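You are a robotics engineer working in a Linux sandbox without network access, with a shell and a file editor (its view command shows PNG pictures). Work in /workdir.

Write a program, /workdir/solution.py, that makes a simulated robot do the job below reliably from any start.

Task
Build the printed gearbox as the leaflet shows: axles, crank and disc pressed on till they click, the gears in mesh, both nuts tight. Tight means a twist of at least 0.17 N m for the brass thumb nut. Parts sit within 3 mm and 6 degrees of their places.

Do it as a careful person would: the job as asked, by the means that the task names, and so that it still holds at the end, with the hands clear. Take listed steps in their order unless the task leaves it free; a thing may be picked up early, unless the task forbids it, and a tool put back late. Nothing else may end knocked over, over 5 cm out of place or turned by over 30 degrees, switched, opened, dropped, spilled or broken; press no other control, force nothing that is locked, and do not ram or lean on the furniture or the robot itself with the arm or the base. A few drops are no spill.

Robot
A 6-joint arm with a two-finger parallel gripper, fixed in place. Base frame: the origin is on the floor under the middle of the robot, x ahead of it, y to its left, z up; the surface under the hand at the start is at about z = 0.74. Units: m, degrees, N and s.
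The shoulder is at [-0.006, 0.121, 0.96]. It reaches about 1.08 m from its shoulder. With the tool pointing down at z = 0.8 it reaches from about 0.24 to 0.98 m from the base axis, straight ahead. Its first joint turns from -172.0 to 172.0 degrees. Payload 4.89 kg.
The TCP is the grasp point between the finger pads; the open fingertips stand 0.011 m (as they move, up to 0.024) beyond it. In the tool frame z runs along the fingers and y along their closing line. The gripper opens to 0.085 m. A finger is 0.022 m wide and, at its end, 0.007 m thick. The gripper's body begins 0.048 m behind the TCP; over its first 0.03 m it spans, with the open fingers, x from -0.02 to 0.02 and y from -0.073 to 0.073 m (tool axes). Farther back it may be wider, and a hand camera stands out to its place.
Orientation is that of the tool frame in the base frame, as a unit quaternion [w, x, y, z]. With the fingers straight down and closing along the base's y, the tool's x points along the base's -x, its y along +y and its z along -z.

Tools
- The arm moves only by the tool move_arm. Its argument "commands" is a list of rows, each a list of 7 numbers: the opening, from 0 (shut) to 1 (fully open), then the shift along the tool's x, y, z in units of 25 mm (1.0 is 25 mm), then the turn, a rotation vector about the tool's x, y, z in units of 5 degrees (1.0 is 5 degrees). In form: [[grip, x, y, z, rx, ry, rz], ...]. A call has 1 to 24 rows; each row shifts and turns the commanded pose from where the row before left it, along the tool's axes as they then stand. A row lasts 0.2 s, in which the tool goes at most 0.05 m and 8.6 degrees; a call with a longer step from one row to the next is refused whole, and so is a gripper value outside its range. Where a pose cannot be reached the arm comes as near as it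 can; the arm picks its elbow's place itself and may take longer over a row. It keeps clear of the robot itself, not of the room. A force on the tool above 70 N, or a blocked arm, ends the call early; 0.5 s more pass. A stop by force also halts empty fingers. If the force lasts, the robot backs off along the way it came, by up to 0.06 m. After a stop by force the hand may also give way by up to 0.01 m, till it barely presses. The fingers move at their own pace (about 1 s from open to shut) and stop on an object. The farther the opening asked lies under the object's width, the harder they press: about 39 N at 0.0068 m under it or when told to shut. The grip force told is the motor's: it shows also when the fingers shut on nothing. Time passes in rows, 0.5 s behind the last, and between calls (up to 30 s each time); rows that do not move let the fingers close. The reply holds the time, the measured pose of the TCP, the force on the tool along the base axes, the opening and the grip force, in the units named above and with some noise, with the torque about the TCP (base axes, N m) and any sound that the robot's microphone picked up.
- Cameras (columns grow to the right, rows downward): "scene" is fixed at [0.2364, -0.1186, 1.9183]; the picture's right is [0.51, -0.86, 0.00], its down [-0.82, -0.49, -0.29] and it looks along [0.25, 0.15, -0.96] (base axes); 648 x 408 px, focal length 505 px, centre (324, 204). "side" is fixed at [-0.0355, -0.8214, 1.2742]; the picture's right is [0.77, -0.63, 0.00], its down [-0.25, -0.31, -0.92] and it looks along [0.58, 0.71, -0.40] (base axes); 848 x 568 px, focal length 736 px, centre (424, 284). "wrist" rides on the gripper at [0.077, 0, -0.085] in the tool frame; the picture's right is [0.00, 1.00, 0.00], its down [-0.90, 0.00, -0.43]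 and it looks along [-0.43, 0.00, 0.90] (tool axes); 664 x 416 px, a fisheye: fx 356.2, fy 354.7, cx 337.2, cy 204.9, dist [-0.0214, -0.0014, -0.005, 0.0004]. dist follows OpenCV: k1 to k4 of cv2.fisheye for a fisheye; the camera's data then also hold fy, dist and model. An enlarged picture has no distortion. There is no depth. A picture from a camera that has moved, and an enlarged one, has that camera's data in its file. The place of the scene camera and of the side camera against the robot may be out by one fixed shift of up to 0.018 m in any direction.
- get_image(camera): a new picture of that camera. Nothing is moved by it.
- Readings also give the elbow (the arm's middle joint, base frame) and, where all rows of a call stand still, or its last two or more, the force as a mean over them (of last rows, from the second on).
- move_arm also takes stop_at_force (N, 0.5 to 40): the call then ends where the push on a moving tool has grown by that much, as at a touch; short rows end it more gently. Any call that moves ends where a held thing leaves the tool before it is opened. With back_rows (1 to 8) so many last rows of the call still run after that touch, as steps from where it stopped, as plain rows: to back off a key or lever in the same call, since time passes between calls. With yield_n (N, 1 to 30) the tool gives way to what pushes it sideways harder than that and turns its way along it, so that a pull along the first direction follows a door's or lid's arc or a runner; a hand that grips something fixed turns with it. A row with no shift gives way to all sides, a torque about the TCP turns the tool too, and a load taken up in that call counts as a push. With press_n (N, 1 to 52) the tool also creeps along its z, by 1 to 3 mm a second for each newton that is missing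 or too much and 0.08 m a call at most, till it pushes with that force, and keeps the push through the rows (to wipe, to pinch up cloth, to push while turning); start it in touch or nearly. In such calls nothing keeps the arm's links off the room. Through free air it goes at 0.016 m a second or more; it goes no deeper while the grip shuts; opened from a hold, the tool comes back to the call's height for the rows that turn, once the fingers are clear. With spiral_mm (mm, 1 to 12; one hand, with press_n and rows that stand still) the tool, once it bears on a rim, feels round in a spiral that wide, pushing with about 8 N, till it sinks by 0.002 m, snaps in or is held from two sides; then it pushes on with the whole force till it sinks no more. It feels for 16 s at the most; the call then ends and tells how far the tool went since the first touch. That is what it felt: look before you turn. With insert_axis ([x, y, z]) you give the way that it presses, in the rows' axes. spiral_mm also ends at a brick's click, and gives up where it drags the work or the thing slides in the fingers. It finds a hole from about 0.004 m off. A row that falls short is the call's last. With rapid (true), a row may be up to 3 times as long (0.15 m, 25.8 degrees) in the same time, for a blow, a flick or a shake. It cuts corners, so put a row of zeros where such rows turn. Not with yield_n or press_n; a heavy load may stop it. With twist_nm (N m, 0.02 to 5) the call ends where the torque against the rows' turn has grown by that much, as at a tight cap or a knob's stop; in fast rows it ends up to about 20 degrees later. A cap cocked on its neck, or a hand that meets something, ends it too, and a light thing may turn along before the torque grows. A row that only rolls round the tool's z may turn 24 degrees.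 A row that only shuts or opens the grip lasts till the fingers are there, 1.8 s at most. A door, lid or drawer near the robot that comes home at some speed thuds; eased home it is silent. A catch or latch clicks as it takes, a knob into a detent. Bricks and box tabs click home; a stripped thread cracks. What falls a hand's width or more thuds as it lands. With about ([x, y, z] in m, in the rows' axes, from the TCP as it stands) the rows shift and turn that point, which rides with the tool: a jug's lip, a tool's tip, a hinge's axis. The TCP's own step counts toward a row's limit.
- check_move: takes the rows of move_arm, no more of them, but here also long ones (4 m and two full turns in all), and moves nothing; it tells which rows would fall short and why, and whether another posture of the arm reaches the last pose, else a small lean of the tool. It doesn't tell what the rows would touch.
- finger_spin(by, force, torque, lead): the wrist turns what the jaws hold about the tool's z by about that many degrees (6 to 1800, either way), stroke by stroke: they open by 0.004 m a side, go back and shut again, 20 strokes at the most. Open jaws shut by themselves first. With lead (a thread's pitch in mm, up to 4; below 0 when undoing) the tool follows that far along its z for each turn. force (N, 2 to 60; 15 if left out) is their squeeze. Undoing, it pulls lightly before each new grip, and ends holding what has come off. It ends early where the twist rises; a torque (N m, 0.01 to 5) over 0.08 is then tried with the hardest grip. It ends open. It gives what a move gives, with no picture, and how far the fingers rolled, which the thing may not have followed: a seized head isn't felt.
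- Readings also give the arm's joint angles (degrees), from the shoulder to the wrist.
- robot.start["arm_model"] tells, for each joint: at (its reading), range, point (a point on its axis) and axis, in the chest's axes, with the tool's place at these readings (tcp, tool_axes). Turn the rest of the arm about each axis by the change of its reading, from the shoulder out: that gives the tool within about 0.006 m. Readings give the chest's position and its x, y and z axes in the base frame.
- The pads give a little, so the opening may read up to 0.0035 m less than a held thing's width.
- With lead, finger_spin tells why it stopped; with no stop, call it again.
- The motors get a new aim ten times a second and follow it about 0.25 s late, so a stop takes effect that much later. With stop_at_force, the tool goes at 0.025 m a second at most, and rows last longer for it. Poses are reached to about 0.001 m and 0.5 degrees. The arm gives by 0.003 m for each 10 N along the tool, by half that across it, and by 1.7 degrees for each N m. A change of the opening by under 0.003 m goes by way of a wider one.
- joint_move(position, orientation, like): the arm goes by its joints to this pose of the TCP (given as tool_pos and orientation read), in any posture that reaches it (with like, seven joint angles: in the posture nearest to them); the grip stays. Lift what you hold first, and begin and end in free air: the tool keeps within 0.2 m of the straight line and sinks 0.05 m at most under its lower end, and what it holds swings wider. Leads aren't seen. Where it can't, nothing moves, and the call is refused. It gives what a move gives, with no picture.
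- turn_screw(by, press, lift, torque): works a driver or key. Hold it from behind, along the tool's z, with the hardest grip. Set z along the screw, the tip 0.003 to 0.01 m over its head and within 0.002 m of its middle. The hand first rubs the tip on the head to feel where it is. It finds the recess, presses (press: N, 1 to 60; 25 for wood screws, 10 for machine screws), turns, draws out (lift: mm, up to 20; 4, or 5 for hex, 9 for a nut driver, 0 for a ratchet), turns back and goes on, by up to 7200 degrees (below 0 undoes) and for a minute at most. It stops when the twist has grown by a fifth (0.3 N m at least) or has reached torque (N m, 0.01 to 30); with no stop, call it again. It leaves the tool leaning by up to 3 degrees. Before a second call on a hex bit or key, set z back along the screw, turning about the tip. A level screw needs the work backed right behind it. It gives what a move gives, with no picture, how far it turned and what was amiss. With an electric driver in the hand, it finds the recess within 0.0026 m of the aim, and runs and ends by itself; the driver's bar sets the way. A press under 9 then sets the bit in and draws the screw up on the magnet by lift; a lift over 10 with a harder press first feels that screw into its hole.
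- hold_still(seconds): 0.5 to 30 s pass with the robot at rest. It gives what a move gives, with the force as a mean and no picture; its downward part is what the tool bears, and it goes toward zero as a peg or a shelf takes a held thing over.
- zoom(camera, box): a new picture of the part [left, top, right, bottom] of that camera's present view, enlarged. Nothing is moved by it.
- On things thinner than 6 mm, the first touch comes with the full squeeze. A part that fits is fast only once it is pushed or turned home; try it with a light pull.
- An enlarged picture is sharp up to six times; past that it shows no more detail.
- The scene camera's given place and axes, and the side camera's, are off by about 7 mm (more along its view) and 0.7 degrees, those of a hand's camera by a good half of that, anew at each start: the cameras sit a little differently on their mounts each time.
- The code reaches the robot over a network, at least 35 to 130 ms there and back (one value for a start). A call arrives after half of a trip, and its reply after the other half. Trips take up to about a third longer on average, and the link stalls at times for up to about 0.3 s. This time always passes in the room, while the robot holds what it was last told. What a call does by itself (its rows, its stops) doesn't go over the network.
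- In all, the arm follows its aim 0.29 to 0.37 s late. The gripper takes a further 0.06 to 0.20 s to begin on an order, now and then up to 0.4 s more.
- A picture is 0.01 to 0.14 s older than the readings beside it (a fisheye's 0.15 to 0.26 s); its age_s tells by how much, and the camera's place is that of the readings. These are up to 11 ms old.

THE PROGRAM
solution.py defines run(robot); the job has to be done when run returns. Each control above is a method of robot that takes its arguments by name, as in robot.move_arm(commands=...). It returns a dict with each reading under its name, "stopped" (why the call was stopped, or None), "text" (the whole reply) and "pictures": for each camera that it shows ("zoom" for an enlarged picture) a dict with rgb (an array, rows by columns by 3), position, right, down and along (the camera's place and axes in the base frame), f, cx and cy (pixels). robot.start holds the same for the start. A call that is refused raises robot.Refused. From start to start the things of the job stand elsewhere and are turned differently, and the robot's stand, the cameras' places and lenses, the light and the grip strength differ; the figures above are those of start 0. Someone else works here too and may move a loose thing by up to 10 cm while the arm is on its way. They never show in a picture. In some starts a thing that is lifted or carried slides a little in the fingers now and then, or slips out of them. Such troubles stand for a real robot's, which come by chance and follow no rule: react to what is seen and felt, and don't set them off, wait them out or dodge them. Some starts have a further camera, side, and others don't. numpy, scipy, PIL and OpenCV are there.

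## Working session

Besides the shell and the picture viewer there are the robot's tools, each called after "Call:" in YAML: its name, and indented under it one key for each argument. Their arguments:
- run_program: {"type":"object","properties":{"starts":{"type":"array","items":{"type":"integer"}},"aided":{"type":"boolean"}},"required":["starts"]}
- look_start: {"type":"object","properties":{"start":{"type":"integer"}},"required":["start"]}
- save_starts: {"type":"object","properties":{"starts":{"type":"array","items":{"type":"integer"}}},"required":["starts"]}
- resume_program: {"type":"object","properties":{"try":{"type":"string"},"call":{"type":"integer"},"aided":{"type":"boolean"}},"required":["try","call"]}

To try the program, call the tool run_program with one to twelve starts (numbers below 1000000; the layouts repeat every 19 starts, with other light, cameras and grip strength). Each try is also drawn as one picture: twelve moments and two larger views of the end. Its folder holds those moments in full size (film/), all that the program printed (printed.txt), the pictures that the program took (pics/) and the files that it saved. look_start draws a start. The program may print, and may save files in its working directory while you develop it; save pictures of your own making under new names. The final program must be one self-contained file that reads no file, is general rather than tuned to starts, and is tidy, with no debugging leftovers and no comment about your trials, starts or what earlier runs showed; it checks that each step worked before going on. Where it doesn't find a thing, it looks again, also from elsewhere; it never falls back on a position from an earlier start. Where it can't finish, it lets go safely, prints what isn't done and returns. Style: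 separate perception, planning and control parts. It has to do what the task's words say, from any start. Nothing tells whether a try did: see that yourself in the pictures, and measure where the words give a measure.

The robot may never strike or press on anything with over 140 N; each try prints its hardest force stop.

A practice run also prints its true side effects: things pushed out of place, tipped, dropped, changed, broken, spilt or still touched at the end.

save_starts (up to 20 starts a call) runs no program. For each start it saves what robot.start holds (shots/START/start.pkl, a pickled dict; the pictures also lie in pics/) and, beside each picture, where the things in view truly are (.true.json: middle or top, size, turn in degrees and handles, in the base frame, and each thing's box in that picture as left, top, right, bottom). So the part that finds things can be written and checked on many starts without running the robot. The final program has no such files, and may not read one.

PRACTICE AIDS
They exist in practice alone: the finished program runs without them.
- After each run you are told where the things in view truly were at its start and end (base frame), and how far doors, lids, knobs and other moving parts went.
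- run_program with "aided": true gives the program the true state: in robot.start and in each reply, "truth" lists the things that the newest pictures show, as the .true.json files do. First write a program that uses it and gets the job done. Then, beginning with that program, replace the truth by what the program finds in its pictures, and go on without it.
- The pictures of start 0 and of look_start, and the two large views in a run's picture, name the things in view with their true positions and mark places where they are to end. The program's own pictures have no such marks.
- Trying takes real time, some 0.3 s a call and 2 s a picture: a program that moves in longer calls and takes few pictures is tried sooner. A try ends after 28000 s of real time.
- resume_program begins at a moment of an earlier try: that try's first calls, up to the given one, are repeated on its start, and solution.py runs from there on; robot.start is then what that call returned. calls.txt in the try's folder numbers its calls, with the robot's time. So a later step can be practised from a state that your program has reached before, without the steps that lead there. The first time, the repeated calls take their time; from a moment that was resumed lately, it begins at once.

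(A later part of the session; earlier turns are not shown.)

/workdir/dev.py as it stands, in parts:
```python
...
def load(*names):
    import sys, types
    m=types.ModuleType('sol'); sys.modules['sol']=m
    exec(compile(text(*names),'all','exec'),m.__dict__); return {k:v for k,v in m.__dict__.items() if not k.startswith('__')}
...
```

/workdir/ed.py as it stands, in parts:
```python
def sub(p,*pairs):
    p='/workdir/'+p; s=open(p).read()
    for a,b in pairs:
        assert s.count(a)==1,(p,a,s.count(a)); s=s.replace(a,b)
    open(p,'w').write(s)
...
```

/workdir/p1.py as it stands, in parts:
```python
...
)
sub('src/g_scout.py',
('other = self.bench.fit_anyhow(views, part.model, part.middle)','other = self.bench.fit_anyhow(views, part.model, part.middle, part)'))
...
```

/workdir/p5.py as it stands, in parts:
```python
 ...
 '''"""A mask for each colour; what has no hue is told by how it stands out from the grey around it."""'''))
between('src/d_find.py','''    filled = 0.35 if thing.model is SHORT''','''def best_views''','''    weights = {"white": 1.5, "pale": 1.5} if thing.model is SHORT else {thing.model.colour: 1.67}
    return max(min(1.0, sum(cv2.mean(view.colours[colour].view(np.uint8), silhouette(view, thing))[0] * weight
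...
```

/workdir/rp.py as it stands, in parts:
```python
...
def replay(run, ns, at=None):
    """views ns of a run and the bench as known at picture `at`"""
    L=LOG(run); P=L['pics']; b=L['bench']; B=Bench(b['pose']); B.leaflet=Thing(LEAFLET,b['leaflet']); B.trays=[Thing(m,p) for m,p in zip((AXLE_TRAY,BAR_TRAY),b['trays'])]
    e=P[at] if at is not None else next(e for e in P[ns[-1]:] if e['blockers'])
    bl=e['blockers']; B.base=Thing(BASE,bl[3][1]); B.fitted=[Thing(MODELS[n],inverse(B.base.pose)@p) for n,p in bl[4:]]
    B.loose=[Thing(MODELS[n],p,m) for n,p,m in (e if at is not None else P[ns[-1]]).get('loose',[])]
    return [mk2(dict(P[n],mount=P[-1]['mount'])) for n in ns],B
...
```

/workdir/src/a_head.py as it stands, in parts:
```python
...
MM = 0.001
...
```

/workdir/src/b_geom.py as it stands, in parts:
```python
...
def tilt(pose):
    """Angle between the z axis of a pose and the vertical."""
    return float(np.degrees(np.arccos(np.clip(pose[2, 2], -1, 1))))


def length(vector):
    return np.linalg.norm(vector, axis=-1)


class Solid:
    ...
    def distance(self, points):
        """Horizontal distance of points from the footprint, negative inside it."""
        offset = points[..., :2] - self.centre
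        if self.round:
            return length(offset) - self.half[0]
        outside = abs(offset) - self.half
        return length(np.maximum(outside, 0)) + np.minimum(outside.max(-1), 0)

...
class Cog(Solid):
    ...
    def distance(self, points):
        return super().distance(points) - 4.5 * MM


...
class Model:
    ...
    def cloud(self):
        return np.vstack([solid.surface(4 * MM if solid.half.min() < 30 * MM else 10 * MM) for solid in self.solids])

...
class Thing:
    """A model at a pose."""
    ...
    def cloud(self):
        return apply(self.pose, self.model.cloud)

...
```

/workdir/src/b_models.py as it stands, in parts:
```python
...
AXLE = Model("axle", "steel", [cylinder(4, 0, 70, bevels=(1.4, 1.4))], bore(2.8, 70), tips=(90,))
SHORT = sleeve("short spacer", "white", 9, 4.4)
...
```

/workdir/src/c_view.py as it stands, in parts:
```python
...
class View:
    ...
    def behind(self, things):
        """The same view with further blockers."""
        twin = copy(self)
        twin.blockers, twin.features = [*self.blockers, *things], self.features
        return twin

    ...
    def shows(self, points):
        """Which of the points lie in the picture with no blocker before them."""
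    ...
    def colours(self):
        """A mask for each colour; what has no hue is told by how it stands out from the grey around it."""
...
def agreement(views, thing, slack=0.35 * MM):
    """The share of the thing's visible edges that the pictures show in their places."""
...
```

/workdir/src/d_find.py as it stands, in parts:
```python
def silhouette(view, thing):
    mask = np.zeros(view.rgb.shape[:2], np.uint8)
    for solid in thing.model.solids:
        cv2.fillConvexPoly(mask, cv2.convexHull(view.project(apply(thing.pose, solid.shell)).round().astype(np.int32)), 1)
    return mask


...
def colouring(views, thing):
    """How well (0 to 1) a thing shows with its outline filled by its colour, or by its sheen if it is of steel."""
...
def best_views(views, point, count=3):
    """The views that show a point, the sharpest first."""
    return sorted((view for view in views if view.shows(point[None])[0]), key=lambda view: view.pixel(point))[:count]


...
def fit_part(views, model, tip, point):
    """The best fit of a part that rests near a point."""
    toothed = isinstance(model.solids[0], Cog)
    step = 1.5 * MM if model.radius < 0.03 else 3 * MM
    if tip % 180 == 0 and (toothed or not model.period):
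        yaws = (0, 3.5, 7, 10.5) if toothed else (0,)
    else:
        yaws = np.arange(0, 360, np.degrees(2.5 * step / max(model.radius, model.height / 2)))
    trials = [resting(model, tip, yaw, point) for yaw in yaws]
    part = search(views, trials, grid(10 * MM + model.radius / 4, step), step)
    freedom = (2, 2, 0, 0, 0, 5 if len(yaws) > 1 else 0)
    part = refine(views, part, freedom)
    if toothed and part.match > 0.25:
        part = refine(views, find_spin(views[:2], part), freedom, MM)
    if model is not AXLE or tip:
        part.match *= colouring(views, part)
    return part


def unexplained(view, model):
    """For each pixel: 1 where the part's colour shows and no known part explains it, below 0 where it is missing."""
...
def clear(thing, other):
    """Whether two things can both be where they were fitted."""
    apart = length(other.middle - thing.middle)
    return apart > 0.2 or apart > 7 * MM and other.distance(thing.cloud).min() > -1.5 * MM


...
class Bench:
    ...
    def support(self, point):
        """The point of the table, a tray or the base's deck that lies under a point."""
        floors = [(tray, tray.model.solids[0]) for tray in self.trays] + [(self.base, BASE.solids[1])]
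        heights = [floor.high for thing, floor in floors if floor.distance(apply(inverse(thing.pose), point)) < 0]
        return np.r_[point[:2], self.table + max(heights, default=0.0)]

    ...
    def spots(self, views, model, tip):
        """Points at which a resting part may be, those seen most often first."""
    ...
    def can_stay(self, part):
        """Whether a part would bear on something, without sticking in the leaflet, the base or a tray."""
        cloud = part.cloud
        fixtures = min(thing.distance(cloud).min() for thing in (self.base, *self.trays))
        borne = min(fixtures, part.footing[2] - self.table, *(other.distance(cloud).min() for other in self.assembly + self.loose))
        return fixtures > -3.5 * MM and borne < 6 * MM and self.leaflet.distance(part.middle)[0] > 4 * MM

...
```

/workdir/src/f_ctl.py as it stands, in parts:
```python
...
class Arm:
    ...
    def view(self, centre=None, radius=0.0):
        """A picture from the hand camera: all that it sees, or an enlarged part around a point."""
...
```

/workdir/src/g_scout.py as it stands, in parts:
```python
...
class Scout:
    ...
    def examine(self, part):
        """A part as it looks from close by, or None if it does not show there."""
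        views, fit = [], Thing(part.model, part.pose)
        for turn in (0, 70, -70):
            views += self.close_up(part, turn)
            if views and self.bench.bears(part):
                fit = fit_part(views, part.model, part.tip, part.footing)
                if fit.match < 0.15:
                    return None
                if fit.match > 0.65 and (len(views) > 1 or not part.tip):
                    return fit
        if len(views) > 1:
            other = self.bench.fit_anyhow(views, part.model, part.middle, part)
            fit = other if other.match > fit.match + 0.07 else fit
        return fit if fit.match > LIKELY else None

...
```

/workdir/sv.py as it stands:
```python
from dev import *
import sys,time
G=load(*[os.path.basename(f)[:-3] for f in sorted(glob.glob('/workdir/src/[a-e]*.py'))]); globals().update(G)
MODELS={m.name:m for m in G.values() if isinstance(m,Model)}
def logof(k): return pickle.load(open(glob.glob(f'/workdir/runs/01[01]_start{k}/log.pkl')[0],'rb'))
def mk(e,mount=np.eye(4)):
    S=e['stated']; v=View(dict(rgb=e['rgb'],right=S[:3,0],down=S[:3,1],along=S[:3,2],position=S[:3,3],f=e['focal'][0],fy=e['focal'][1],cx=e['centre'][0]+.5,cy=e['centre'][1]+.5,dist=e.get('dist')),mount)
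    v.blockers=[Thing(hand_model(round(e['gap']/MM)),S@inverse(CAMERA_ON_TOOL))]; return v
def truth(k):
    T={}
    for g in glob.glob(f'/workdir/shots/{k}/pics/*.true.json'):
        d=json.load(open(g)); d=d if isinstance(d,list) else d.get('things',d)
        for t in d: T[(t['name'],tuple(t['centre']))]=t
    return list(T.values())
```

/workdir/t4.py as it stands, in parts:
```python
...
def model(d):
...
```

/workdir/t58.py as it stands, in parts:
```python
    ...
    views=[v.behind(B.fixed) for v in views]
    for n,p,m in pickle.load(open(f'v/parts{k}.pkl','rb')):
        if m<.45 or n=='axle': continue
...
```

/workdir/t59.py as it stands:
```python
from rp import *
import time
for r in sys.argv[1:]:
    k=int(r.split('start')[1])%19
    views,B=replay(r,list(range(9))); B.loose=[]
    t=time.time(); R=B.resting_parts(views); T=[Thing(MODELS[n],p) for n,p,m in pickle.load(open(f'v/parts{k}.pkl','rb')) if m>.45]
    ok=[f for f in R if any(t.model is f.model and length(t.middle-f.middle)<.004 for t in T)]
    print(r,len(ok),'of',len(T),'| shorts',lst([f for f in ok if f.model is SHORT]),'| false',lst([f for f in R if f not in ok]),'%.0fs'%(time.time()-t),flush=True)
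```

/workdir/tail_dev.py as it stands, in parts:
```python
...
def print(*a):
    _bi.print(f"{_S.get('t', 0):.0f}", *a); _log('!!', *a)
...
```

```bash
cd /workdir; cat src/h_build.py; cat rp.py; cat tail_dev.py; cat mk.py
```

```text
class Builder:
    """Fetches the parts and fits them, checking each one before the next."""

    def __init__(self, arm, scout):
        self.arm, self.scout, self.bench, self.planner = arm, scout, scout.bench, scout.planner
        self.slid = 0.0         # how far the part in the hand was seen to slide in the fingers
        self.tries = 0          # how often it was brought to its place with this grip
        self.brought = False    # whether the part of this step has gone towards its pin since it was last taken
        self.last_seen = self.bench.base.position

    # ---------------------------------------------------------------- taking a part

    def choose(self, step):
        """A grip on a loose part for the step; None if a part had first to be drawn into the open."""
        bench, awkward = self.bench, []
        if bench.missing[step.model]:
            self.scout.seek(self.last_seen)
        parts = [part for part in bench.loose if part.model is step.model]
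        if not parts:
            raise Impasse(f"no {step.model.name} was found")
        for part in sorted(parts, key=lambda part: (part.match < SURE, length(part.middle - bench.base.middle))):
            self.last_seen, part = part.middle, self.scout.revisit(part) if part in bench.loose else None
            if part is None:
                raise Mishap("it is no longer where it was")
            grip = self.planner.grip(part, step)
            if grip is not None:
                return grip
            awkward.append(part)
        if not any(self.drag(part) for part in awkward):
            raise Mishap("it cannot be gripped where it lies")
        return None

    def drag(self, part):
        """Bears lightly on a part with the shut fingertips and draws it aside; tells whether there was a way to."""
        arm, plan = self.arm, self.planner.dragging(part)
        if plan is None:
            return False
        pose, way = plan
        arm.set_fingers(0, still=2)
        if not self.scout.travel([shifted(pose, UP * 0.015)]):
            return False
        arm.move(shifted(pose, -UP * 3 * MM), step=2 * MM, stop_at_force=3)
        arm.shift(way, step=4 * MM, press_n=3, **self.downward())
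        part.pose = shifted(part.pose, (arm.pose[:3, 3] - pose[:3, 3]) * [1, 1, 0])
        self.rise(part.cloud[:, 2].max() + 0.02)
        return True

    def grasp(self, grip):
        """Comes down on a part, shuts the fingers, and sees how it sits in them."""
        arm, bench, part = self.arm, self.bench, grip.part
        radius, rise = max(part.model.radius, 0.03) + 0.01, part.cloud[:, 2].max() + 8 * MM - lowest(grip.pose, grip.width)
        self.planner.failed.append(grip.pose)
        arm.set_fingers(grip.opening)
        if not self.scout.travel([shifted(grip.pose, UP * rise)]):
            raise Mishap("there is no way to it")
        seen = refit([arm.view(part.middle, radius).behind(bench.fixed)], part)
        if seen.match < min(0.3, part.match / 2):
            raise Mishap("it is no longer where it was")
        if not arm.move(shifted(grip.pose, seen.middle - part.middle), step=5 * MM, stop_at_force=8):
            raise Mishap("the fingers met something")
        arm.set_fingers(0, still=2)
        if arm.gap < 2 * MM and part.match < SURE:
            bench.mistaken.append(part)
            bench.forget(part)
        if abs(arm.gap + 0.5 * MM - grip.width) > 3 * MM:
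            raise Mishap("the fingers did not shut on it as they should")
        self.planner.failed.pop()
        closing = arm.pose[:3, 1]
        across = (arm.pose[:3, 3] - seen.position) @ closing - (grip.pose[:3, 3] - part.position) @ grip.pose[:3, 1]
        view = arm.view(part.middle, radius).behind(bench.fixed)
        held = fit_in_hand(view, seen.at(shifted(seen.pose, closing * across)), arm.pose, direction(heading(closing) + 90), 3 * MM)
        arm.held, arm.width, self.slid, self.tries = held.at(inverse(arm.pose) @ held.pose), grip.width, 0.0, 0
        bench.forget(part)

    def look_at_hold(self, view):
        """Sees whether the part has slid or swung in the fingers."""
        arm = self.arm
        load = fit_in_hand(view, arm.load, arm.pose, arm.pose[:3, 2], 12 * MM)
        if load.match < 0.5:
            load = fit_in_hand(view, arm.load, arm.pose, arm.pose[:3, 2], 12 * MM, apply(arm.pose, UP * 12 * MM))
        self.slid += length(load.middle - arm.load.middle)
        arm.held = load.at(inverse(arm.pose) @ load.pose)

    def rise(self, level):
        """Takes the hand and its load up above a level; an empty hand opens wide if there is room."""
        arm = self.arm
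        for _ in range(2):
            bottom = min(lowest(arm.aim, arm.gap), arm.load.cloud[:, 2].min() if arm.held else np.inf)
            if arm.move(arm.kinematics.drawn_in(shifted(arm.aim, UP * max(0.0, level - bottom))), step=15 * MM):
                break
        if not arm.held and self.planner.space().room(arm.aim, WIDEST) > 3 * MM:
            arm.set_fingers(WIDEST, still=2)

    def let_go(self, clear_of):
        self.arm.held = None
        self.arm.set_fingers(min(self.arm.gap + 10 * MM, WIDEST), still=2)
        self.rise(clear_of)

    def park(self):
        """Sets the part in the hand down on a free spot."""
        arm, self.brought = self.arm, False
        for height in (0.03, 0.02):
            pose = self.planner.parking(arm.held, arm.width, self.last_seen)
            if pose is None or not self.scout.travel([shifted(pose, UP * height)]):
                raise Mishap("there is no place to set it down")
            self.look_at_hold(arm.view(arm.load.middle, 0.06))
        arm.move(shifted(pose, -UP * (MM + self.slid)), step=2 * MM, stop_at_force=4)
        load = arm.load
        tip = 90 if load.model is AXLE else 0 if tilt(load.pose) < 70 else load.tip
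        part = resting(load.model, tip, heading(load.pose[:3, 2]) if tip else load.yaw, self.bench.support(load.footing))
        self.last_seen = part.middle
        self.bench.loose.append(part)
        self.let_go(load.cloud[:, 2].max() + 0.02)

    def fetch(self, step):
        """Takes a part for the step, setting it down and taking it anew where the first grip will not do."""
        arm, self.brought = self.arm, False
        for _ in range(6):
            grip = self.choose(step)
            if grip is not None:
                self.grasp(grip)
                arm.move(arm.kinematics.drawn_in(shifted(arm.aim, UP * 0.03)), step=10 * MM)
                if grip.direct:
                    return
                self.park()
        raise Mishap("it could not be taken upright")

    # ---------------------------------------------------------------- fitting it

    def misplacement(self, part, step):
        """How far a part is from the place of a step, along the axes of the base."""
        return apply(inverse(self.bench.base.pose), part.position) - step.place

    def height(self, step):
        return self.misplacement(self.arm.load, step)[2]

    def offset(self, step):
        return length(self.misplacement(self.arm.load, step)[:2])

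    def downward(self):
        """What tells a pressing call which way is down."""
        down = -self.arm.aim[2, :3]
        return {} if down[2] > 0.9995 else {"insert_axis": down.tolist()}

    def sight(self, step):
        """Sees the part and the base anew, and tells how far the part is out of line."""
        view = self.arm.view(self.arm.load.position, 0.07)
        self.look_at_hold(view)
        if not self.bench.follow_base(self.scout.masked(view)):
            self.scout.seek_base()
            return np.inf
        return self.offset(step) + tilt(self.arm.load.pose) * MM / 2

    def sink(self, step, over, stride):
        seated = self.planner.seated(self.arm.held, step, heading(self.arm.aim[:3, 1]) - 90)
        self.arm.move(shifted(seated, UP * ((step.entry - step.seat) * MM + over + self.slid)), step=stride)

    def line_up(self, step):
        """Brings the part just over its pin or hole, as the pictures show the two."""
        arm, self.tries = self.arm, self.tries + 1
        self.brought, arm.clicked = True, False
        for _ in range(3):
            seated = self.planner.seating(arm.held, arm.width, step, slack=2)
            if seated is None or not self.scout.travel([shifted(seated, UP * (HOVER - step.seat * MM))]):
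                self.park()
                raise Mishap("there is no way to its place with this grip")
            if self.sight(step) < 3 * MM:
                break
        else:
            raise Mishap("it could not be lined up")
        if step.model is AXLE:
            self.sink(step, 12 * MM, 15 * MM)
            if self.sight(step) == np.inf:
                raise Mishap("the base was not where it had been")
        for _ in range(3):
            self.sink(step, 7 * MM, 3 * MM)
            self.sink(step, 3.5 * MM, 2 * MM)
            if self.offset(step) < 0.8 * MM:
                break

    def lower(self, step):
        """Slides the part down its pin till it bears; teeth are turned into mesh, and a part that catches is eased on."""
        arm, caught = self.arm, np.inf
        for _ in range(6):
            arm.shift(-UP * (self.height(step) + 4 * MM + self.slid), step=2.5 * MM, stop_at_force=9 if step.clicks else 6)
            height = self.height(step)
            if height < (step.loose + 3.5) * MM or step.clicks and arm.clicked:
                return
            if step.model in DRIVEN_BY and height < 13 * MM:
                wiggle = 0.7 * TOOTH * np.sin(np.linspace(0, 2 * np.pi, 20))
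                arm.follow([turned(arm.aim, UP * turn, arm.load.position) for turn in wiggle], press_n=2, **self.downward())
            elif height < caught - 5 * MM:
                caught = height
                arm.follow([], still=2, press_n=5 if step.model is NUT else 8, spiral_mm=3, **self.downward())
            else:
                break
        if self.height(step) > (step.entry - step.seat - 10) * MM:
            raise Mishap(f"it stuck {self.height(step) / MM:.0f} mm above its place")

    def fasten(self, step):
        """Presses or screws the part home if it needs that, and takes the hand off it."""
        arm = self.arm
        if step.clicks:
            arm.follow([], still=4, press_n=0.5 * arm.squeeze, **self.downward())
        arm.shift(UP * max(0.0, arm.force[2] - 1) * GIVE)
        if step.model is NUT:
            self.tighten(step)
        self.let_go(self.bench.table + (DECK + max(step.seat + step.model.height / MM, 68) + 25) * MM)
        if step.clicks and not arm.clicked:
            raise Mishap("it did not click")

    def tighten(self, step):
        """Runs the nut down its stud till it resists a twist well over the one asked for."""
        arm, torque = self.arm, float(np.clip(0.0095 * self.arm.squeeze, 0.2, 0.25))
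        underside = arm.load.position[2] - max(0.0, self.height(step) - step.loose * MM)
        too_high, arm.held = lowest(arm.pose, arm.width) - underside - 2 * MM, None
        if abs(too_high) > 1.5 * MM:
            arm.set_fingers(arm.width + 8 * MM, still=2)
            arm.shift(-UP * too_high, step=2 * MM)
        for _ in range(6):
            arm.spin(by=1800, lead=1.0, torque=torque)
            arm.set_fingers(0, still=2)
            if abs(arm.gap - arm.width) > 3 * MM:
                raise Mishap("it is no longer between the fingers")
            arm.move(turned(arm.aim, -UP * 16, arm.aim[:3, 3]), twist_nm=0.2)
            if "torque" in (arm.reply["stopped"] or ""):
                return
        raise Mishap("it did not come tight")

    def push_home(self, part):
        """Presses on a part with the shut fingertips, harder and harder till it clicks."""
        arm = self.arm
        face = apply(part.pose, UP * max(solid.high for solid in part.model.solids if solid.distance(np.zeros(2)) < 0))
        arm.set_fingers(0, still=2)
        if not self.scout.travel(self.planner.pushing(face, 0.03), self.planner.space(part)):
            raise Mishap("there is no way to press on it")
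        arm.clicked = False
        arm.shift(-UP * 0.035, step=3 * MM, stop_at_force=5)
        for force in (12, 20, 30):
            if not arm.clicked:
                arm.follow([], still=6, press_n=force)
        self.rise(face[2] + 0.05)

    def fit(self, step):
        """Takes a part to its place and fastens it there."""
        if self.arm.held and self.tries >= 2:
            self.park()
        if not self.arm.held:
            self.fetch(step)
        self.line_up(step)
        self.lower(step)
        self.fasten(step)

    def mend(self, step, part):
        """Goes on with a part that is on its pin, but no longer in the hand."""
        if step.clicks:
            self.push_home(part)
        elif self.misplacement(part, step)[2] > SEATED or step.model is NUT:
            grip = self.planner.grip(part, step)
            if grip is None:
                raise Mishap("it cannot be gripped on its pin")
            self.grasp(grip)
            self.lower(step)
            self.fasten(step)

    def inspect(self, step):
        """Checks by a picture that the part is in its place, and enters it as fitted."""
        part = self.scout.on_pin(step)
        if part is None:
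            raise Mishap("it does not show in its place")
        if self.misplacement(part, step)[2] > SEATED:
            raise Mishap(f"it sits {self.misplacement(part, step)[2] / MM:.0f} mm too high")
        self.bench.fitted.append(Thing(step.model, frame(step.place, part.yaw - self.bench.base.yaw)))

    def withdraw(self):
        """After a mishap: takes the hand up out of the work, with the part if it still has it."""
        arm, level = self.arm, self.bench.table + DECK * MM + HOVER
        if arm.lost_at is not None:
            self.last_seen, arm.lost_at = arm.lost_at, None
        elif self.brought:
            self.last_seen = arm.pose[:3, 3]
        if arm.held or arm.opening > 0:
            self.rise(level)
        else:
            self.let_go(level)

    def carry_out(self, step):
        """Does a step, mending what goes amiss."""
        self.brought = False
        for attempt in range(12):
            try:
                if attempt:
                    self.withdraw()
                part = self.scout.on_pin(step) if self.brought and not self.arm.held else None
                if part is None:
                    self.fit(step)
                else:
                    self.mend(step, part)
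                return self.inspect(step)
            except Mishap as mishap:
                print(f"{step}: {mishap}")
        raise Impasse(f"{step} could not be fitted")

    def finish(self):
        """Leaves the hand empty, open and well above the work."""
        with suppress(Mishap):
            self.withdraw()
            if self.arm.held:
                self.park()
        with suppress(Mishap):
            if self.arm.held:
                self.arm.shift(-UP * (self.arm.load.footing[2] - self.bench.table), step=4 * MM, stop_at_force=4)
        self.let_go(self.bench.table + 0.2)


def run(robot):
    arm, left = Arm(robot), list(STEPS)
    try:
        scout = Scout(arm)
        scout.explore()
        builder = Builder(arm, scout)
        try:
            while left:
                builder.carry_out(left[0])
                del left[0]
        finally:
            builder.finish()
    except (Mishap, Impasse, robot.Refused) as trouble:
        print(f"Stopped: {trouble}")
    print("Not done: " + ", ".join(map(str, left)) if left else "The gearbox is built.")
from show import *
def replay(run, ns, at=None):
    """views ns of a run and the bench as known at picture `at`"""
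    L=LOG(run); P=L['pics']; b=L['bench']; B=Bench(b['pose']); B.leaflet=Thing(LEAFLET,b['leaflet']); B.trays=[Thing(m,p) for m,p in zip((AXLE_TRAY,BAR_TRAY),b['trays'])]
    e=P[at] if at is not None else next(e for e in P[ns[-1]:] if e['blockers'])
    bl=e['blockers']; B.base=Thing(BASE,bl[3][1]); B.fitted=[Thing(MODELS[n],inverse(B.base.pose)@p) for n,p in bl[4:]]
    B.loose=[Thing(MODELS[n],p,m) for n,p,m in (e if at is not None else P[ns[-1]]).get('loose',[])]
    return [mk2(dict(P[n],mount=P[-1]['mount'])) for n in ns],B
def lst(r): return '; '.join(f"{p.model.name} {(p.middle * 1000).round()} {p.match:.2f}" + (' t%d' % tilt(p.pose) if tilt(p.pose) > 5 else '') for p in r)
def kin(k): return Kinematics(pickle.load(open(f'shots/{k%19}/start.pkl','rb')))


# ---- development logging
import pickle as _pk, time as _time, traceback as _tb, builtins as _bi
np.set_printoptions(suppress=True, linewidth=220, precision=4)
_out = open('trace.txt', 'w'); _pics = []; _S = {}
def _log(*a):
    _bi.print(f"{_S.get('t', 0):7.1f}", *a, file=_out, flush=True)
def print(*a):
    _bi.print(f"{_S.get('t', 0):.0f}", *a); _log('!!', *a)
def _fmt(t):
    if t is None: return 'None'
    return f"{t.model.name} {(t.position * 1000).round(1)} yaw {t.yaw:.1f} tilt {tilt(t.pose):.1f} m {t.match:.2f}"
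_read = Arm.read
def _read2(self, reply):
    _read(self, reply); _S['t'] = reply['time']; _S['arm'] = self
    extra = [l for l in reply['text'].split('\n') if l and not l.startswith(('time', 'tool_pos', 'orientation', 'ft_force', 'moment', 'finger_', 'joint', 'elbow', 'chest', 'stopped', 'mean force', 'truth'))]
    import sys
    f = sys._getframe(1); names = []
    while f and len(names) < 3:
        if f.f_code.co_name not in ('follow', 'move', 'shift', '_w', '<listcomp>', '<lambda>'): names.append(f.f_code.co_name)
        f = f.f_back
    h = ''
    if self.held is not None and 'bench' in _S: h = 'held@' + str((apply(inverse(_S['bench'].base.pose), self.load.position) * 1000 - [0, 0, DECK]).round(1))
    _log('  ', '<'.join(names[:2]), (self.pose[:3, 3] * 1000).round(1), h, 'F', reply['ft_force'], 'Mz', reply['moment'][2], 'gap', reply['finger_gap'], reply['finger_force'], str(extra)[:200] if extra else '', (reply['stopped'] or '')[:130])
    return reply
Arm.read = _read2
_view = Arm.view
def _view2(self, centre=None, radius=0.0):
    import sys
    v = _view(self, centre, radius); f = sys._getframe(1); names = []
    while f and len(names) < 2:
        if f.f_code.co_name not in ('view', '_w', '<listcomp>', '<lambda>'): names.append(f.f_code.co_name)
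        f = f.f_back
    v.entry = dict(n=len(_pics), t=_S['t'], tag='<'.join(names), step=_S.get('step'), jpg=cv2.imencode('.jpg', v.rgb, [1, 96, cv2.IMWRITE_JPEG_SAMPLING_FACTOR, cv2.IMWRITE_JPEG_SAMPLING_FACTOR_444])[1], stated=v.stated, focal=v.focal, centre=v.centre, dist=v.fisheye, gap=self.gap, mount=self.mount, things=[],
                   blockers=[(b.model.name, b.pose) for b in (_S['bench'].fixed if 'bench' in _S and _S['bench'].base else [])], loose=[(b.model.name, b.pose, b.match) for b in (_S['bench'].loose if 'bench' in _S else [])], held=self.held and (self.held.model.name, self.held.pose))
    _pics.append(v.entry); _log('   pic', v.entry['n'], v.entry['tag']); _S['view'] = v
    return v
Arm.view = _view2
def _note(t):
    if t is not None and 'view' in _S: _S['view'].entry['things'].append((t.model.name, t.pose, t.match))
def _wrap(owner, name, after):
    old = getattr(owner, name) if owner else globals()[name]
    def _w(*a, **k):
        t0 = _time.process_time(); r = old(*a, **k); after(r, _time.process_time() - t0, *a); return r
    if owner: setattr(owner, name, _w)
    else: globals()[name] = _w
def _a(r, dt, views, model, tip, point):
    if views[-1].fisheye is None: _note(r); _log(' fit', _fmt(r))
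_wrap(None, 'fit_part', _a)
def _a(r, dt, views, part, *a):
    _note(r)
    if views[0].fisheye is None or r.match < 0.4: _log(' refit', _fmt(r), 'moved', ((r.position - part.position) * 1000).round(1))
_wrap(None, 'refit', _a)
def _a(r, dt, view, part, tool, *more):
    _note(r); d = (inverse(tool) @ r.pose)[:3, 3] - (inverse(tool) @ part.pose)[:3, 3]
    _log(' in hand', 'SWING' if len(more) > 2 else '', r.model.name, 'SLID' if length(d) > .0007 else '', 'moved', (d * 1000).round(1), 'tilt %.1f m %.2f (was %.2f)' % (tilt(r.pose), r.match, part.match))
_wrap(None, 'fit_in_hand', _a)
def _a(r, dt, view, model, base, place, span):
    _note(r); _log(' on pin', model.name, ((apply(inverse(base.pose), r.position) - place) * 1000).round(1), 'yaw %.1f m %.2f' % (wrap(r.yaw - base.yaw), r.match))
_wrap(None, 'fit_on_pin', _a)
def _a(r, dt, self, view): _note(self.base); _log(' base', r, _fmt(self.base))
_wrap(Bench, 'follow_base', _a)
def _a(r, dt, self, base): _S['bench'] = self.bench; _log('calibrated', r, (self.arm.mount[:3, 3] * 1000).round(1), self.bench.base and _fmt(self.bench.base))
_wrap(Scout, 'calibrate', _a)
def _lst(r): return '; '.join(f"{p.model.name} {(p.middle * 1000).round()} {p.match:.2f}" + (' t%d' % tilt(p.pose) if tilt(p.pose) > 5 else '') for p in r)
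def _a(r, dt, self, views): _log('resting %.0fs' % dt, _lst(r))
_wrap(Bench, 'resting_parts', _a)
def _a(r, dt, self, views): _log('stray %.0fs' % dt, _lst(r))
_wrap(Bench, 'stray_parts', _a)
def _a(r, dt, self, views):
    if r: _log('ABSENT', (np.array(r) * 1000).round().tolist(), [m.name for m in self.missing])
_wrap(Bench, 'drop_absent', _a)
def _a(r, dt, self, views, model, point, *g):
    if views[-1].fisheye is None: _note(r); _log(' anyhow %.0fs' % dt, _fmt(r))
_wrap(Bench, 'fit_anyhow', _a)
def _a(r, dt, self, part): _log(' dragging %.0fs' % dt, r and (round(180 - tilt(r[0])), r[1]))
_wrap(Planner, 'dragging', _a)
def _a(r, dt, self, part, step): _log(' grip %.0fs' % dt, r and f"pitch {180 - tilt(r.pose):.0f} yaw {heading(r.pose[:3, 1]) - 90:.0f} held {((inverse(r.pose) @ r.part.pose)[:3, 3] * 1000).round(1)} w {r.width:.3f} o {r.opening:.3f} direct {r.direct} cost {r.cost:.1f}")
_wrap(Planner, 'grip', _a)
_carry = Builder.carry_out
def _carry2(self, step):
    _S['step'] = STEPS.index(step); _log('=====', _S['step'], step); return _carry(self, step)
Builder.carry_out = _carry2
_run = run
def run(robot):
    try: _run(robot)
    except Exception: print(_tb.format_exc()[-1500:])
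    b = _S.get('bench')
    _pk.dump(dict(pics=_pics, bench=b and dict(pose=b.pose, leaflet=b.leaflet.pose, trays=[t.pose for t in b.trays])), open('log.pkl', 'wb')); _out.close()
import sys,glob
s=''.join(open(f).read() for f in sorted(glob.glob('/workdir/src/*.py')))
for f in sys.argv[1:]: s+=open(f).read()
compile(s,'solution.py','exec'); open('/workdir/solution.py','w').write(s); print(s.count('\n'),'lines')
```

```bash
cd /workdir; cat show.py; cat t58.py; cat > t60.py <<'E'
from rp import *
import time
# score table for the short spacers: edge match, white, pale; upright and lying, at true places
for r in sys.argv[1:]:
    k=int(r.split('start')[1])%19
    views,B=replay(r,list(range(9))); B.loose=[]
    T=[Thing(MODELS[n],p) for n,p,m in pickle.load(open(f'v/parts{k}.pkl','rb')) if m>.45]
    views=[v.behind(B.fixed) for v in views]
    for t in T:
        if t.model is SHORT:
            near=best_views(views,t.middle)
            out=[]
            for tip in (0,90):
                f=fit_part(near,SHORT,tip,B.support(t.middle))
                e=agreement(near,f)
                wp=[(round(cv2.mean(v.colours['white'].view(np.uint8),silhouette(v,f))[0],2),round(cv2.mean(v.colours['pale'].view(np.uint8),silhouette(v,f))[0],2)) for v in near]
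                out.append(f"tip{tip} d{length(f.middle-t.middle)*1000:.0f} m{f.match:.2f} e{e:.2f} {wp}")
            print(r,(t.middle*1000).round(),'t%d'%tilt(t.pose),' | '.join(out),flush=True)
E
python t60.py 017_start21 017_start20 017_start22 017_start26 017_start27 017_start28 017_start36 017_start37; ls runs
```

```text
from sv import *
def LOG(r): return pickle.load(open(glob.glob(f'/workdir/runs/{r}/log.pkl')[0],'rb'))
def mk2(e):
    e=dict(e,rgb=cv2.imdecode(e['jpg'],1)); return mk(e,e['mount'])
if __name__=='__main__':
    ims=[]
    for r,ns in zip(sys.argv[2::2],sys.argv[3::2]):
        L=LOG(r)['pics']
        for n in ns.split(','):
            e=L[int(n.rstrip('r'))]; v=mk2(e); v.blockers+=[Thing(MODELS[a],p) for a,p in e['blockers'] if a not in [t[0] for t in e['things']]]
            im=overlay(v,[] if n.endswith('r') else [Thing(MODELS[t[0]],t[1]) for t in e['things']]); cv2.putText(im,f"{r[-7:]} {n} {e['tag']}",(5,22),0,.7,(0,255,255),2); ims.append(im)
    mont(ims[:12],'v/a.png',int(sys.argv[1]),1560//int(sys.argv[1]))
from rp import *
import collections
res=collections.defaultdict(list)
for d in sorted(glob.glob('runs/01[4-7]_*')):
    r=os.path.basename(d); k=int(r.split('start')[1])%19
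    if not os.path.exists(d+'/log.pkl'): continue
    views,B=replay(r,list(range(9)))
    views=[v.behind(B.fixed) for v in views]
    for n,p,m in pickle.load(open(f'v/parts{k}.pkl','rb')):
        if m<.45 or n=='axle': continue
        t=Thing(MODELS[n],shifted(p,UP*0)); near=best_views(views,t.middle)
        if not near: res[n].append((0,0,0,r)); continue
        f=refit(near,t); c=colouring(near,f)
        nb=sum(any(length(b-v.project(f.middle))<f.model.radius/v.pixel(f.middle)+4 for b in blots(v,f.model,f.middle[2])) for v in near)
        res[n].append((round(f.match,2),round(float(c),2),nb,r))
pickle.dump(dict(res),open('v/margins.pkl','wb'))
for n,L in res.items():
    print(n,len(L),'agree',np.percentile([a for a,*_ in L],[0,10,50]).round(2),'lowest colour',[(a,c,nb,r[1:].replace('_start','/')) for a,c,nb,r in sorted(L,key=lambda x:x[1])[:4] if c<.95],'noblot',[r for a,c,nb,r in L if nb==0])
017_start21 [543. 426. 743.] t0 tip0 d1 m0.76 e0.76 [(0.53, 0.77), (0.49, 0.62), (0.24, 0.45)] | tip90 d5 m0.50 e0.50 [(0.46, 0.68), (0.57, 0.72), (0.29, 0.62)]
017_start21 [637. 318. 749.] t0 tip0 d2 m0.64 e0.64 [(0.75, 0.82), (0.61, 0.67), (0.61, 0.68)] | tip90 d5 m0.65 e0.65 [(0.83, 0.91), (0.75, 0.81), (0.75, 0.85)]
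017_start20 [474. 469. 743.] t0 tip0 d1 m0.61 e0.78 [(0.06, 0.46), (0.01, 0.36), (0.0, 0.26)] | tip90 d9 m0.40 e0.40 [(0.03, 0.64), (0.0, 0.24), (0.0, 0.16)]
017_start20 [756. 275. 743.] t0 tip0 d0 m0.90 e0.90 [(0.55, 0.64), (0.51, 0.6), (0.46, 0.54)] | tip90 d5 m0.53 e0.53 [(0.65, 0.76), (0.57, 0.7), (0.49, 0.64)]
017_start22 [465. 135. 743.] t0 tip0 d3 m0.86 e0.86 [(0.51, 0.61), (0.29, 0.52), (0.47, 0.58)] | tip90 d5 m0.56 e0.56 [(0.55, 0.74), (0.34, 0.8), (0.49, 0.69)]
017_start22 [620. 508. 743.] t0 tip0 d3 m0.83 e0.83 [(0.55, 0.66), (0.36, 0.5), (0.29, 0.52)] | tip90 d6 m0.66 e0.66 [(0.57, 0.72), (0.37, 0.63), (0.39, 0.66)]
017_start26 [742. 128. 744.] t0 tip0 d1 m0.89 e0.89 [(0.56, 0.67), (0.48, 0.56), (0.48, 0.6)] | tip90 d4 m0.49 e0.49 [(0.62, 0.83), (0.6, 0.82), (0.55, 0.79)]
017_start26 [599. 402. 750.] t0 tip0 d1 m0.79 e0.79 [(0.69, 0.8), (0.62, 0.66), (0.56, 0.61)] | tip90 d5 m0.61 e0.61 [(0.67, 0.85), (0.66, 0.95), (0.69, 0.95)]
017_start27 [572. 209. 743.] t0 tip0 d2 m0.83 e0.83 [(0.55, 0.62), (0.41, 0.51), (0.45, 0.55)] | tip90 d6 m0.56 e0.56 [(0.61, 0.78), (0.5, 0.75), (0.48, 0.62)]
017_start27 [843. 387. 749.] t0 tip0 d2 m0.79 e0.79 [(0.76, 0.83), (0.55, 0.66), (0.39, 0.56)] | tip90 d5 m0.54 e0.54 [(0.6, 0.66), (0.51, 0.59), (0.39, 0.71)]
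017_start28 [598. 377. 749.] t0 tip0 d2 m0.75 e0.75 [(0.7, 0.78), (0.54, 0.67), (0.6, 0.65)] | tip90 d5 m0.48 e0.48 [(0.74, 0.85), (0.69, 0.83), (0.67, 0.87)]
017_start28 [442. 493. 743.] t0 tip0 d1 m0.84 e0.84 [(0.62, 0.73), (0.48, 0.58), (0.35, 0.47)] | tip90 d5 m0.51 e0.51 [(0.59, 0.7), (0.51, 0.69), (0.37, 0.72)]
017_start36 [725. 266. 750.] t0 tip0 d1 m0.77 e0.77 [(0.6, 0.68), (0.59, 0.66), (0.63, 0.69)] | tip90 d6 m0.56 e0.56 [(0.68, 0.8), (0.67, 0.77), (0.68, 0.81)]
017_start36 [868. 325. 744.] t0 tip0 d2 m0.87 e0.87 [(0.69, 0.77), (0.59, 0.69), (0.5, 0.57)] | tip90 d5 m0.48 e0.48 [(0.68, 0.77), (0.72, 0.85), (0.55, 0.74)]
017_start37 [536. 154. 744.] t0 tip0 d2 m0.91 e0.91 [(0.52, 0.61), (0.54, 0.63), (0.48, 0.57)] | tip90 d5 m0.53 e0.53 [(0.59, 0.74), (0.58, 0.71), (0.57, 0.79)]
017_start37 [664. 329. 750.] t0 tip0 d2 m0.79 e0.79 [(0.78, 0.85), (0.51, 0.62), (0.53, 0.58)] | tip90 d4 m0.52 e0.52 [(0.76, 0.82), (0.54, 0.81), (0.6, 0.77)]
002_start0
003_start0
004_start0
004_start1
004_start4
005_start0
005_start1
005_start4
006_start0
007_start0
008_start0
009_start0
010_start0
010_start1
010_start2
010_start3
010_start4
010_start5
010_start6
010_start7
010_start8
010_start9
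011_start10
011_start11
011_start12
011_start13
011_start14
011_start15
011_start16
011_start17
011_start18
012_start0
012_start2
012_start3
012_start4
014_start1
014_start2
014_start3
014_start4
014_start6
014_start7
014_start8
014_start9
015_start10
015_start11
015_start12
015_start13
015_start14
015_start15
015_start16
015_start5
016_start0
016_start1
016_start16
016_start17
016_start18
016_start2
016_start3
016_start7
017_start20
017_start21
017_start22
017_start26
017_start27
017_start28
017_start36
017_start37
```

```bash
cd /workdir; cat > t61.py <<'E'
from rp import *
import time
rows=[]
for d in sorted(glob.glob('runs/01[4-7]_*'))[int(sys.argv[1])::2]:
    r=os.path.basename(d); k=int(r.split('start')[1])%19
    if not os.path.exists(d+'/log.pkl'): continue
    views,B=replay(r,list(range(9)))
    T=[Thing(MODELS[n],p,m) for n,p,m in pickle.load(open(f'v/parts{k}.pkl','rb')) if m>.45]
    B.loose=[t for t in T if t.model is not SHORT]; S=[t for t in T if t.model is SHORT]
    views=[v.behind(B.fixed) for v in views]
    for tip in (0,90):
        for point in B.spots(views,SHORT,tip):
            around=[p for p in B.loose if length(p.middle-point)<.1+p.model.radius]
            near=best_views([v.behind(around) for v in views],point)
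            if near and all(p.distance(point)[0]>3*MM for p in around):
                f=fit_part(near,SHORT,tip,B.support(point)); e=agreement(near,f)
                if e<.35 or not B.can_stay(f) or not all(clear(f,p) for p in B.loose): continue
                wp=[(cv2.mean(v.colours['white'].view(np.uint8),silhouette(v,f))[0],cv2.mean(v.colours['pale'].view(np.uint8),silhouette(v,f))[0],min(1.0, v.shows(f.cloud[::3]).mean() / 0.7)) for v in near]
                dist,tt=min((length(f.middle-t.middle),t.tip) for t in S)
                rows.append(dict(r=r,tip=tip,e=e,wp=wp,dist=dist,tt=tt,at=f.middle))
pickle.dump(rows,open(f'v/shorts{sys.argv[1]}.pkl','wb'))
E
(python t61.py 0 & python t61.py 1; wait); cat > t62.py <<'E'
import pickle,numpy as np
R=sum([pickle.load(open(f'v/shorts{k}.pkl','rb')) for k in (0,1)],[])
F={'old':lambda w,p,t:w/.35,'new':lambda w,p,t:1.5*w+1.5*p,'mix':lambda w,p,t:(1.5*w+1.5*p) if not t else 2*w,'mix2':lambda w,p,t:(1.5*w+1.5*p)if not t else w+p}
for n,f in F.items():
    for x in R: x['m']=x['e']*max(min(1,f(w,p,x['tip']))*s for w,p,s in x['wp'])
    true={}
    for x in R:
        if x['dist']<.004 and x['tip']==x['tt']: key=(x['r'],tuple((x['at']*30).round())); true[key]=max(true.get(key,0),x['m'])
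    for tip in (0,90):
        false=sorted([round(float(x['m']),2) for x in R if x['dist']>.012 and x['tip']==tip and x['m']>.4])[::-1]
        print(n,tip,'false',len(false),false[:12])
    print('   true',len(true),np.sort(list(true.values())).round(2)[:8])
print([(x['r'],round(x['e'],2)) for x in R if x['tt']==90 and x['dist']<.004])
E
python t62.py
```

```text
old 0 false 29 [0.49, 0.49, 0.49, 0.47, 0.47, 0.46, 0.46, 0.46, 0.44, 0.44, 0.44, 0.44]
old 90 false 205 [0.68, 0.67, 0.63, 0.63, 0.62, 0.6, 0.59, 0.59, 0.59, 0.58, 0.58, 0.57]
   true 64 [0.14 0.64 0.64 0.71 0.72 0.73 0.75 0.76]
new 0 false 31 [0.54, 0.49, 0.49, 0.49, 0.47, 0.47, 0.46, 0.46, 0.46, 0.44, 0.44, 0.44]
new 90 false 403 [0.68, 0.67, 0.63, 0.63, 0.63, 0.63, 0.63, 0.62, 0.62, 0.62, 0.61, 0.61]
   true 64 [0.61 0.64 0.64 0.71 0.72 0.73 0.75 0.77]
mix 0 false 31 [0.54, 0.49, 0.49, 0.49, 0.47, 0.47, 0.46, 0.46, 0.46, 0.44, 0.44, 0.44]
mix 90 false 151 [0.68, 0.63, 0.61, 0.6, 0.59, 0.58, 0.57, 0.57, 0.57, 0.57, 0.57, 0.56]
   true 64 [0.61 0.64 0.64 0.71 0.72 0.73 0.75 0.77]
mix2 0 false 31 [0.54, 0.49, 0.49, 0.49, 0.47, 0.47, 0.46, 0.46, 0.46, 0.44, 0.44, 0.44]
mix2 90 false 232 [0.68, 0.67, 0.63, 0.63, 0.63, 0.63, 0.6, 0.6, 0.59, 0.59, 0.58, 0.57]
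   true 64 [0.61 0.64 0.64 0.71 0.72 0.73 0.75 0.77]
[]
```

```bash
cd /workdir; cat > p6.py <<'E'
from ed import *
sub('src/d_find.py',
('''    if model is not AXLE or tip:
        part.match *= colouring(views, part)
    return part
''','''    if model is not AXLE or tip:
        part.match *= colouring(views, part)
    if model is SHORT and tip:    # it seldom stays on its rim, and any bright edge looks much like that
        part.match *= 0.7
    return part
'''))
sub('src/g_scout.py',
('''                fit = fit_part(views, part.model, part.tip, part.footing)
                if fit.match < 0.15:
                    return None
                if fit.match > 0.65 and (len(views) > 1 or not part.tip):
''','''                tips = {part.tip} if part.model is AXLE else {part.tip, 0}
                fit = max((fit_part(views, part.model, tip, part.footing) for tip in tips), key=lambda fit: fit.match)
                if fit.match < 0.15:
                    return None
                if fit.match > 0.65 and (len(views) > 1 or not fit.tip):
'''))
E
python p6.py; python mk.py tail_dev.py; cat sv.py | head -30; (python t59.py 017_start21 017_start20 017_start22 017_start26 016_start1 015_start10 & python t59.py 017_start27 017_start28 017_start36 017_start37 016_start16 014_start9; wait) | cut -c1-420
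```

```text
2180 lines
from dev import *
import sys,time
G=load(*[os.path.basename(f)[:-3] for f in sorted(glob.glob('/workdir/src/[a-e]*.py'))]); globals().update(G)
MODELS={m.name:m for m in G.values() if isinstance(m,Model)}
def logof(k): return pickle.load(open(glob.glob(f'/workdir/runs/01[01]_start{k}/log.pkl')[0],'rb'))
def mk(e,mount=np.eye(4)):
    S=e['stated']; v=View(dict(rgb=e['rgb'],right=S[:3,0],down=S[:3,1],along=S[:3,2],position=S[:3,3],f=e['focal'][0],fy=e['focal'][1],cx=e['centre'][0]+.5,cy=e['centre'][1]+.5,dist=e.get('dist')),mount)
    v.blockers=[Thing(hand_model(round(e['gap']/MM)),S@inverse(CAMERA_ON_TOOL))]; return v
def truth(k):
    T={}
    for g in glob.glob(f'/workdir/shots/{k}/pics/*.true.json'):
        d=json.load(open(g)); d=d if isinstance(d,list) else d.get('things',d)
        for t in d: T[(t['name'],tuple(t['centre']))]=t
    return list(T.values())
017_start27 20 of 20 | shorts short spacer [570. 208. 744.] 0.83; short spacer [841. 386. 750.] 0.79 | false axle [518. 611. 743.] 0.51 t90; axle [831. 327. 749.] 0.42 t90 40s
017_start28 20 of 20 | shorts short spacer [442. 492. 744.] 0.85; short spacer [598. 375. 750.] 0.75 | false pinion [ 308. -551.  752.] 0.57 t96 15s
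017_start21 20 of 20 | shorts short spacer [543. 425. 743.] 0.77; short spacer [638. 315. 749.] 0.64 | false short spacer [584. 293. 754.] 0.42 t90; pillar [877. -99. 748.] 0.42 t90 65s
017_start36 20 of 20 | shorts short spacer [867. 324. 744.] 0.91; short spacer [724. 265. 750.] 0.77 | false  11s
017_start37 20 of 20 | shorts short spacer [535. 155. 743.] 0.91; short spacer [662. 330. 749.] 0.79 | false  14s
017_start20 20 of 20 | shorts short spacer [756. 275. 744.] 0.90; short spacer [475. 469. 744.] 0.61 | false short spacer [526. 157. 766.] 0.43; bridge bar [ 781. -130.  749.] 0.41 41s
017_start22 20 of 20 | shorts short spacer [464. 133. 744.] 0.86; short spacer [619. 506. 744.] 0.83 | false  12s
016_start16 20 of 20 | shorts short spacer [878. 308. 744.] 0.89; short spacer [366. 332. 744.] 0.89 | false axle [ 696. -211.  749.] 0.57 t90; axle [559. -79. 765.] 0.42 t90 42s
014_start9 20 of 20 | shorts short spacer [598. 377. 749.] 0.83; short spacer [442. 493. 743.] 0.83 | false  10s
017_start26 20 of 20 | shorts short spacer [741. 127. 744.] 0.89; short spacer [600. 401. 750.] 0.79 | false  13s
016_start1 20 of 20 | shorts short spacer [756. 275. 744.] 0.89; short spacer [475. 469. 744.] 0.79 | false pinion [ 410. -450.  752.] 0.47 t96 15s
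015_start10 20 of 20 | shorts short spacer [724. 174. 744.] 0.91; short spacer [578. 452. 744.] 0.90 | false  16s
```

```bash
cd /workdir; ls runs/017_start28 runs/017_start21; free -m
```

```text
runs/017_start21:
calls.txt
film.png
log.pkl
printed.txt
solution.py
trace.txt

runs/017_start28:
calls.txt
film.png
log.pkl
printed.txt
solution.py
trace.txt
               total        used        free      shared  buff/cache   available
Mem:            3984         342        3260          13         603        3642
Swap:              0           0           0
```

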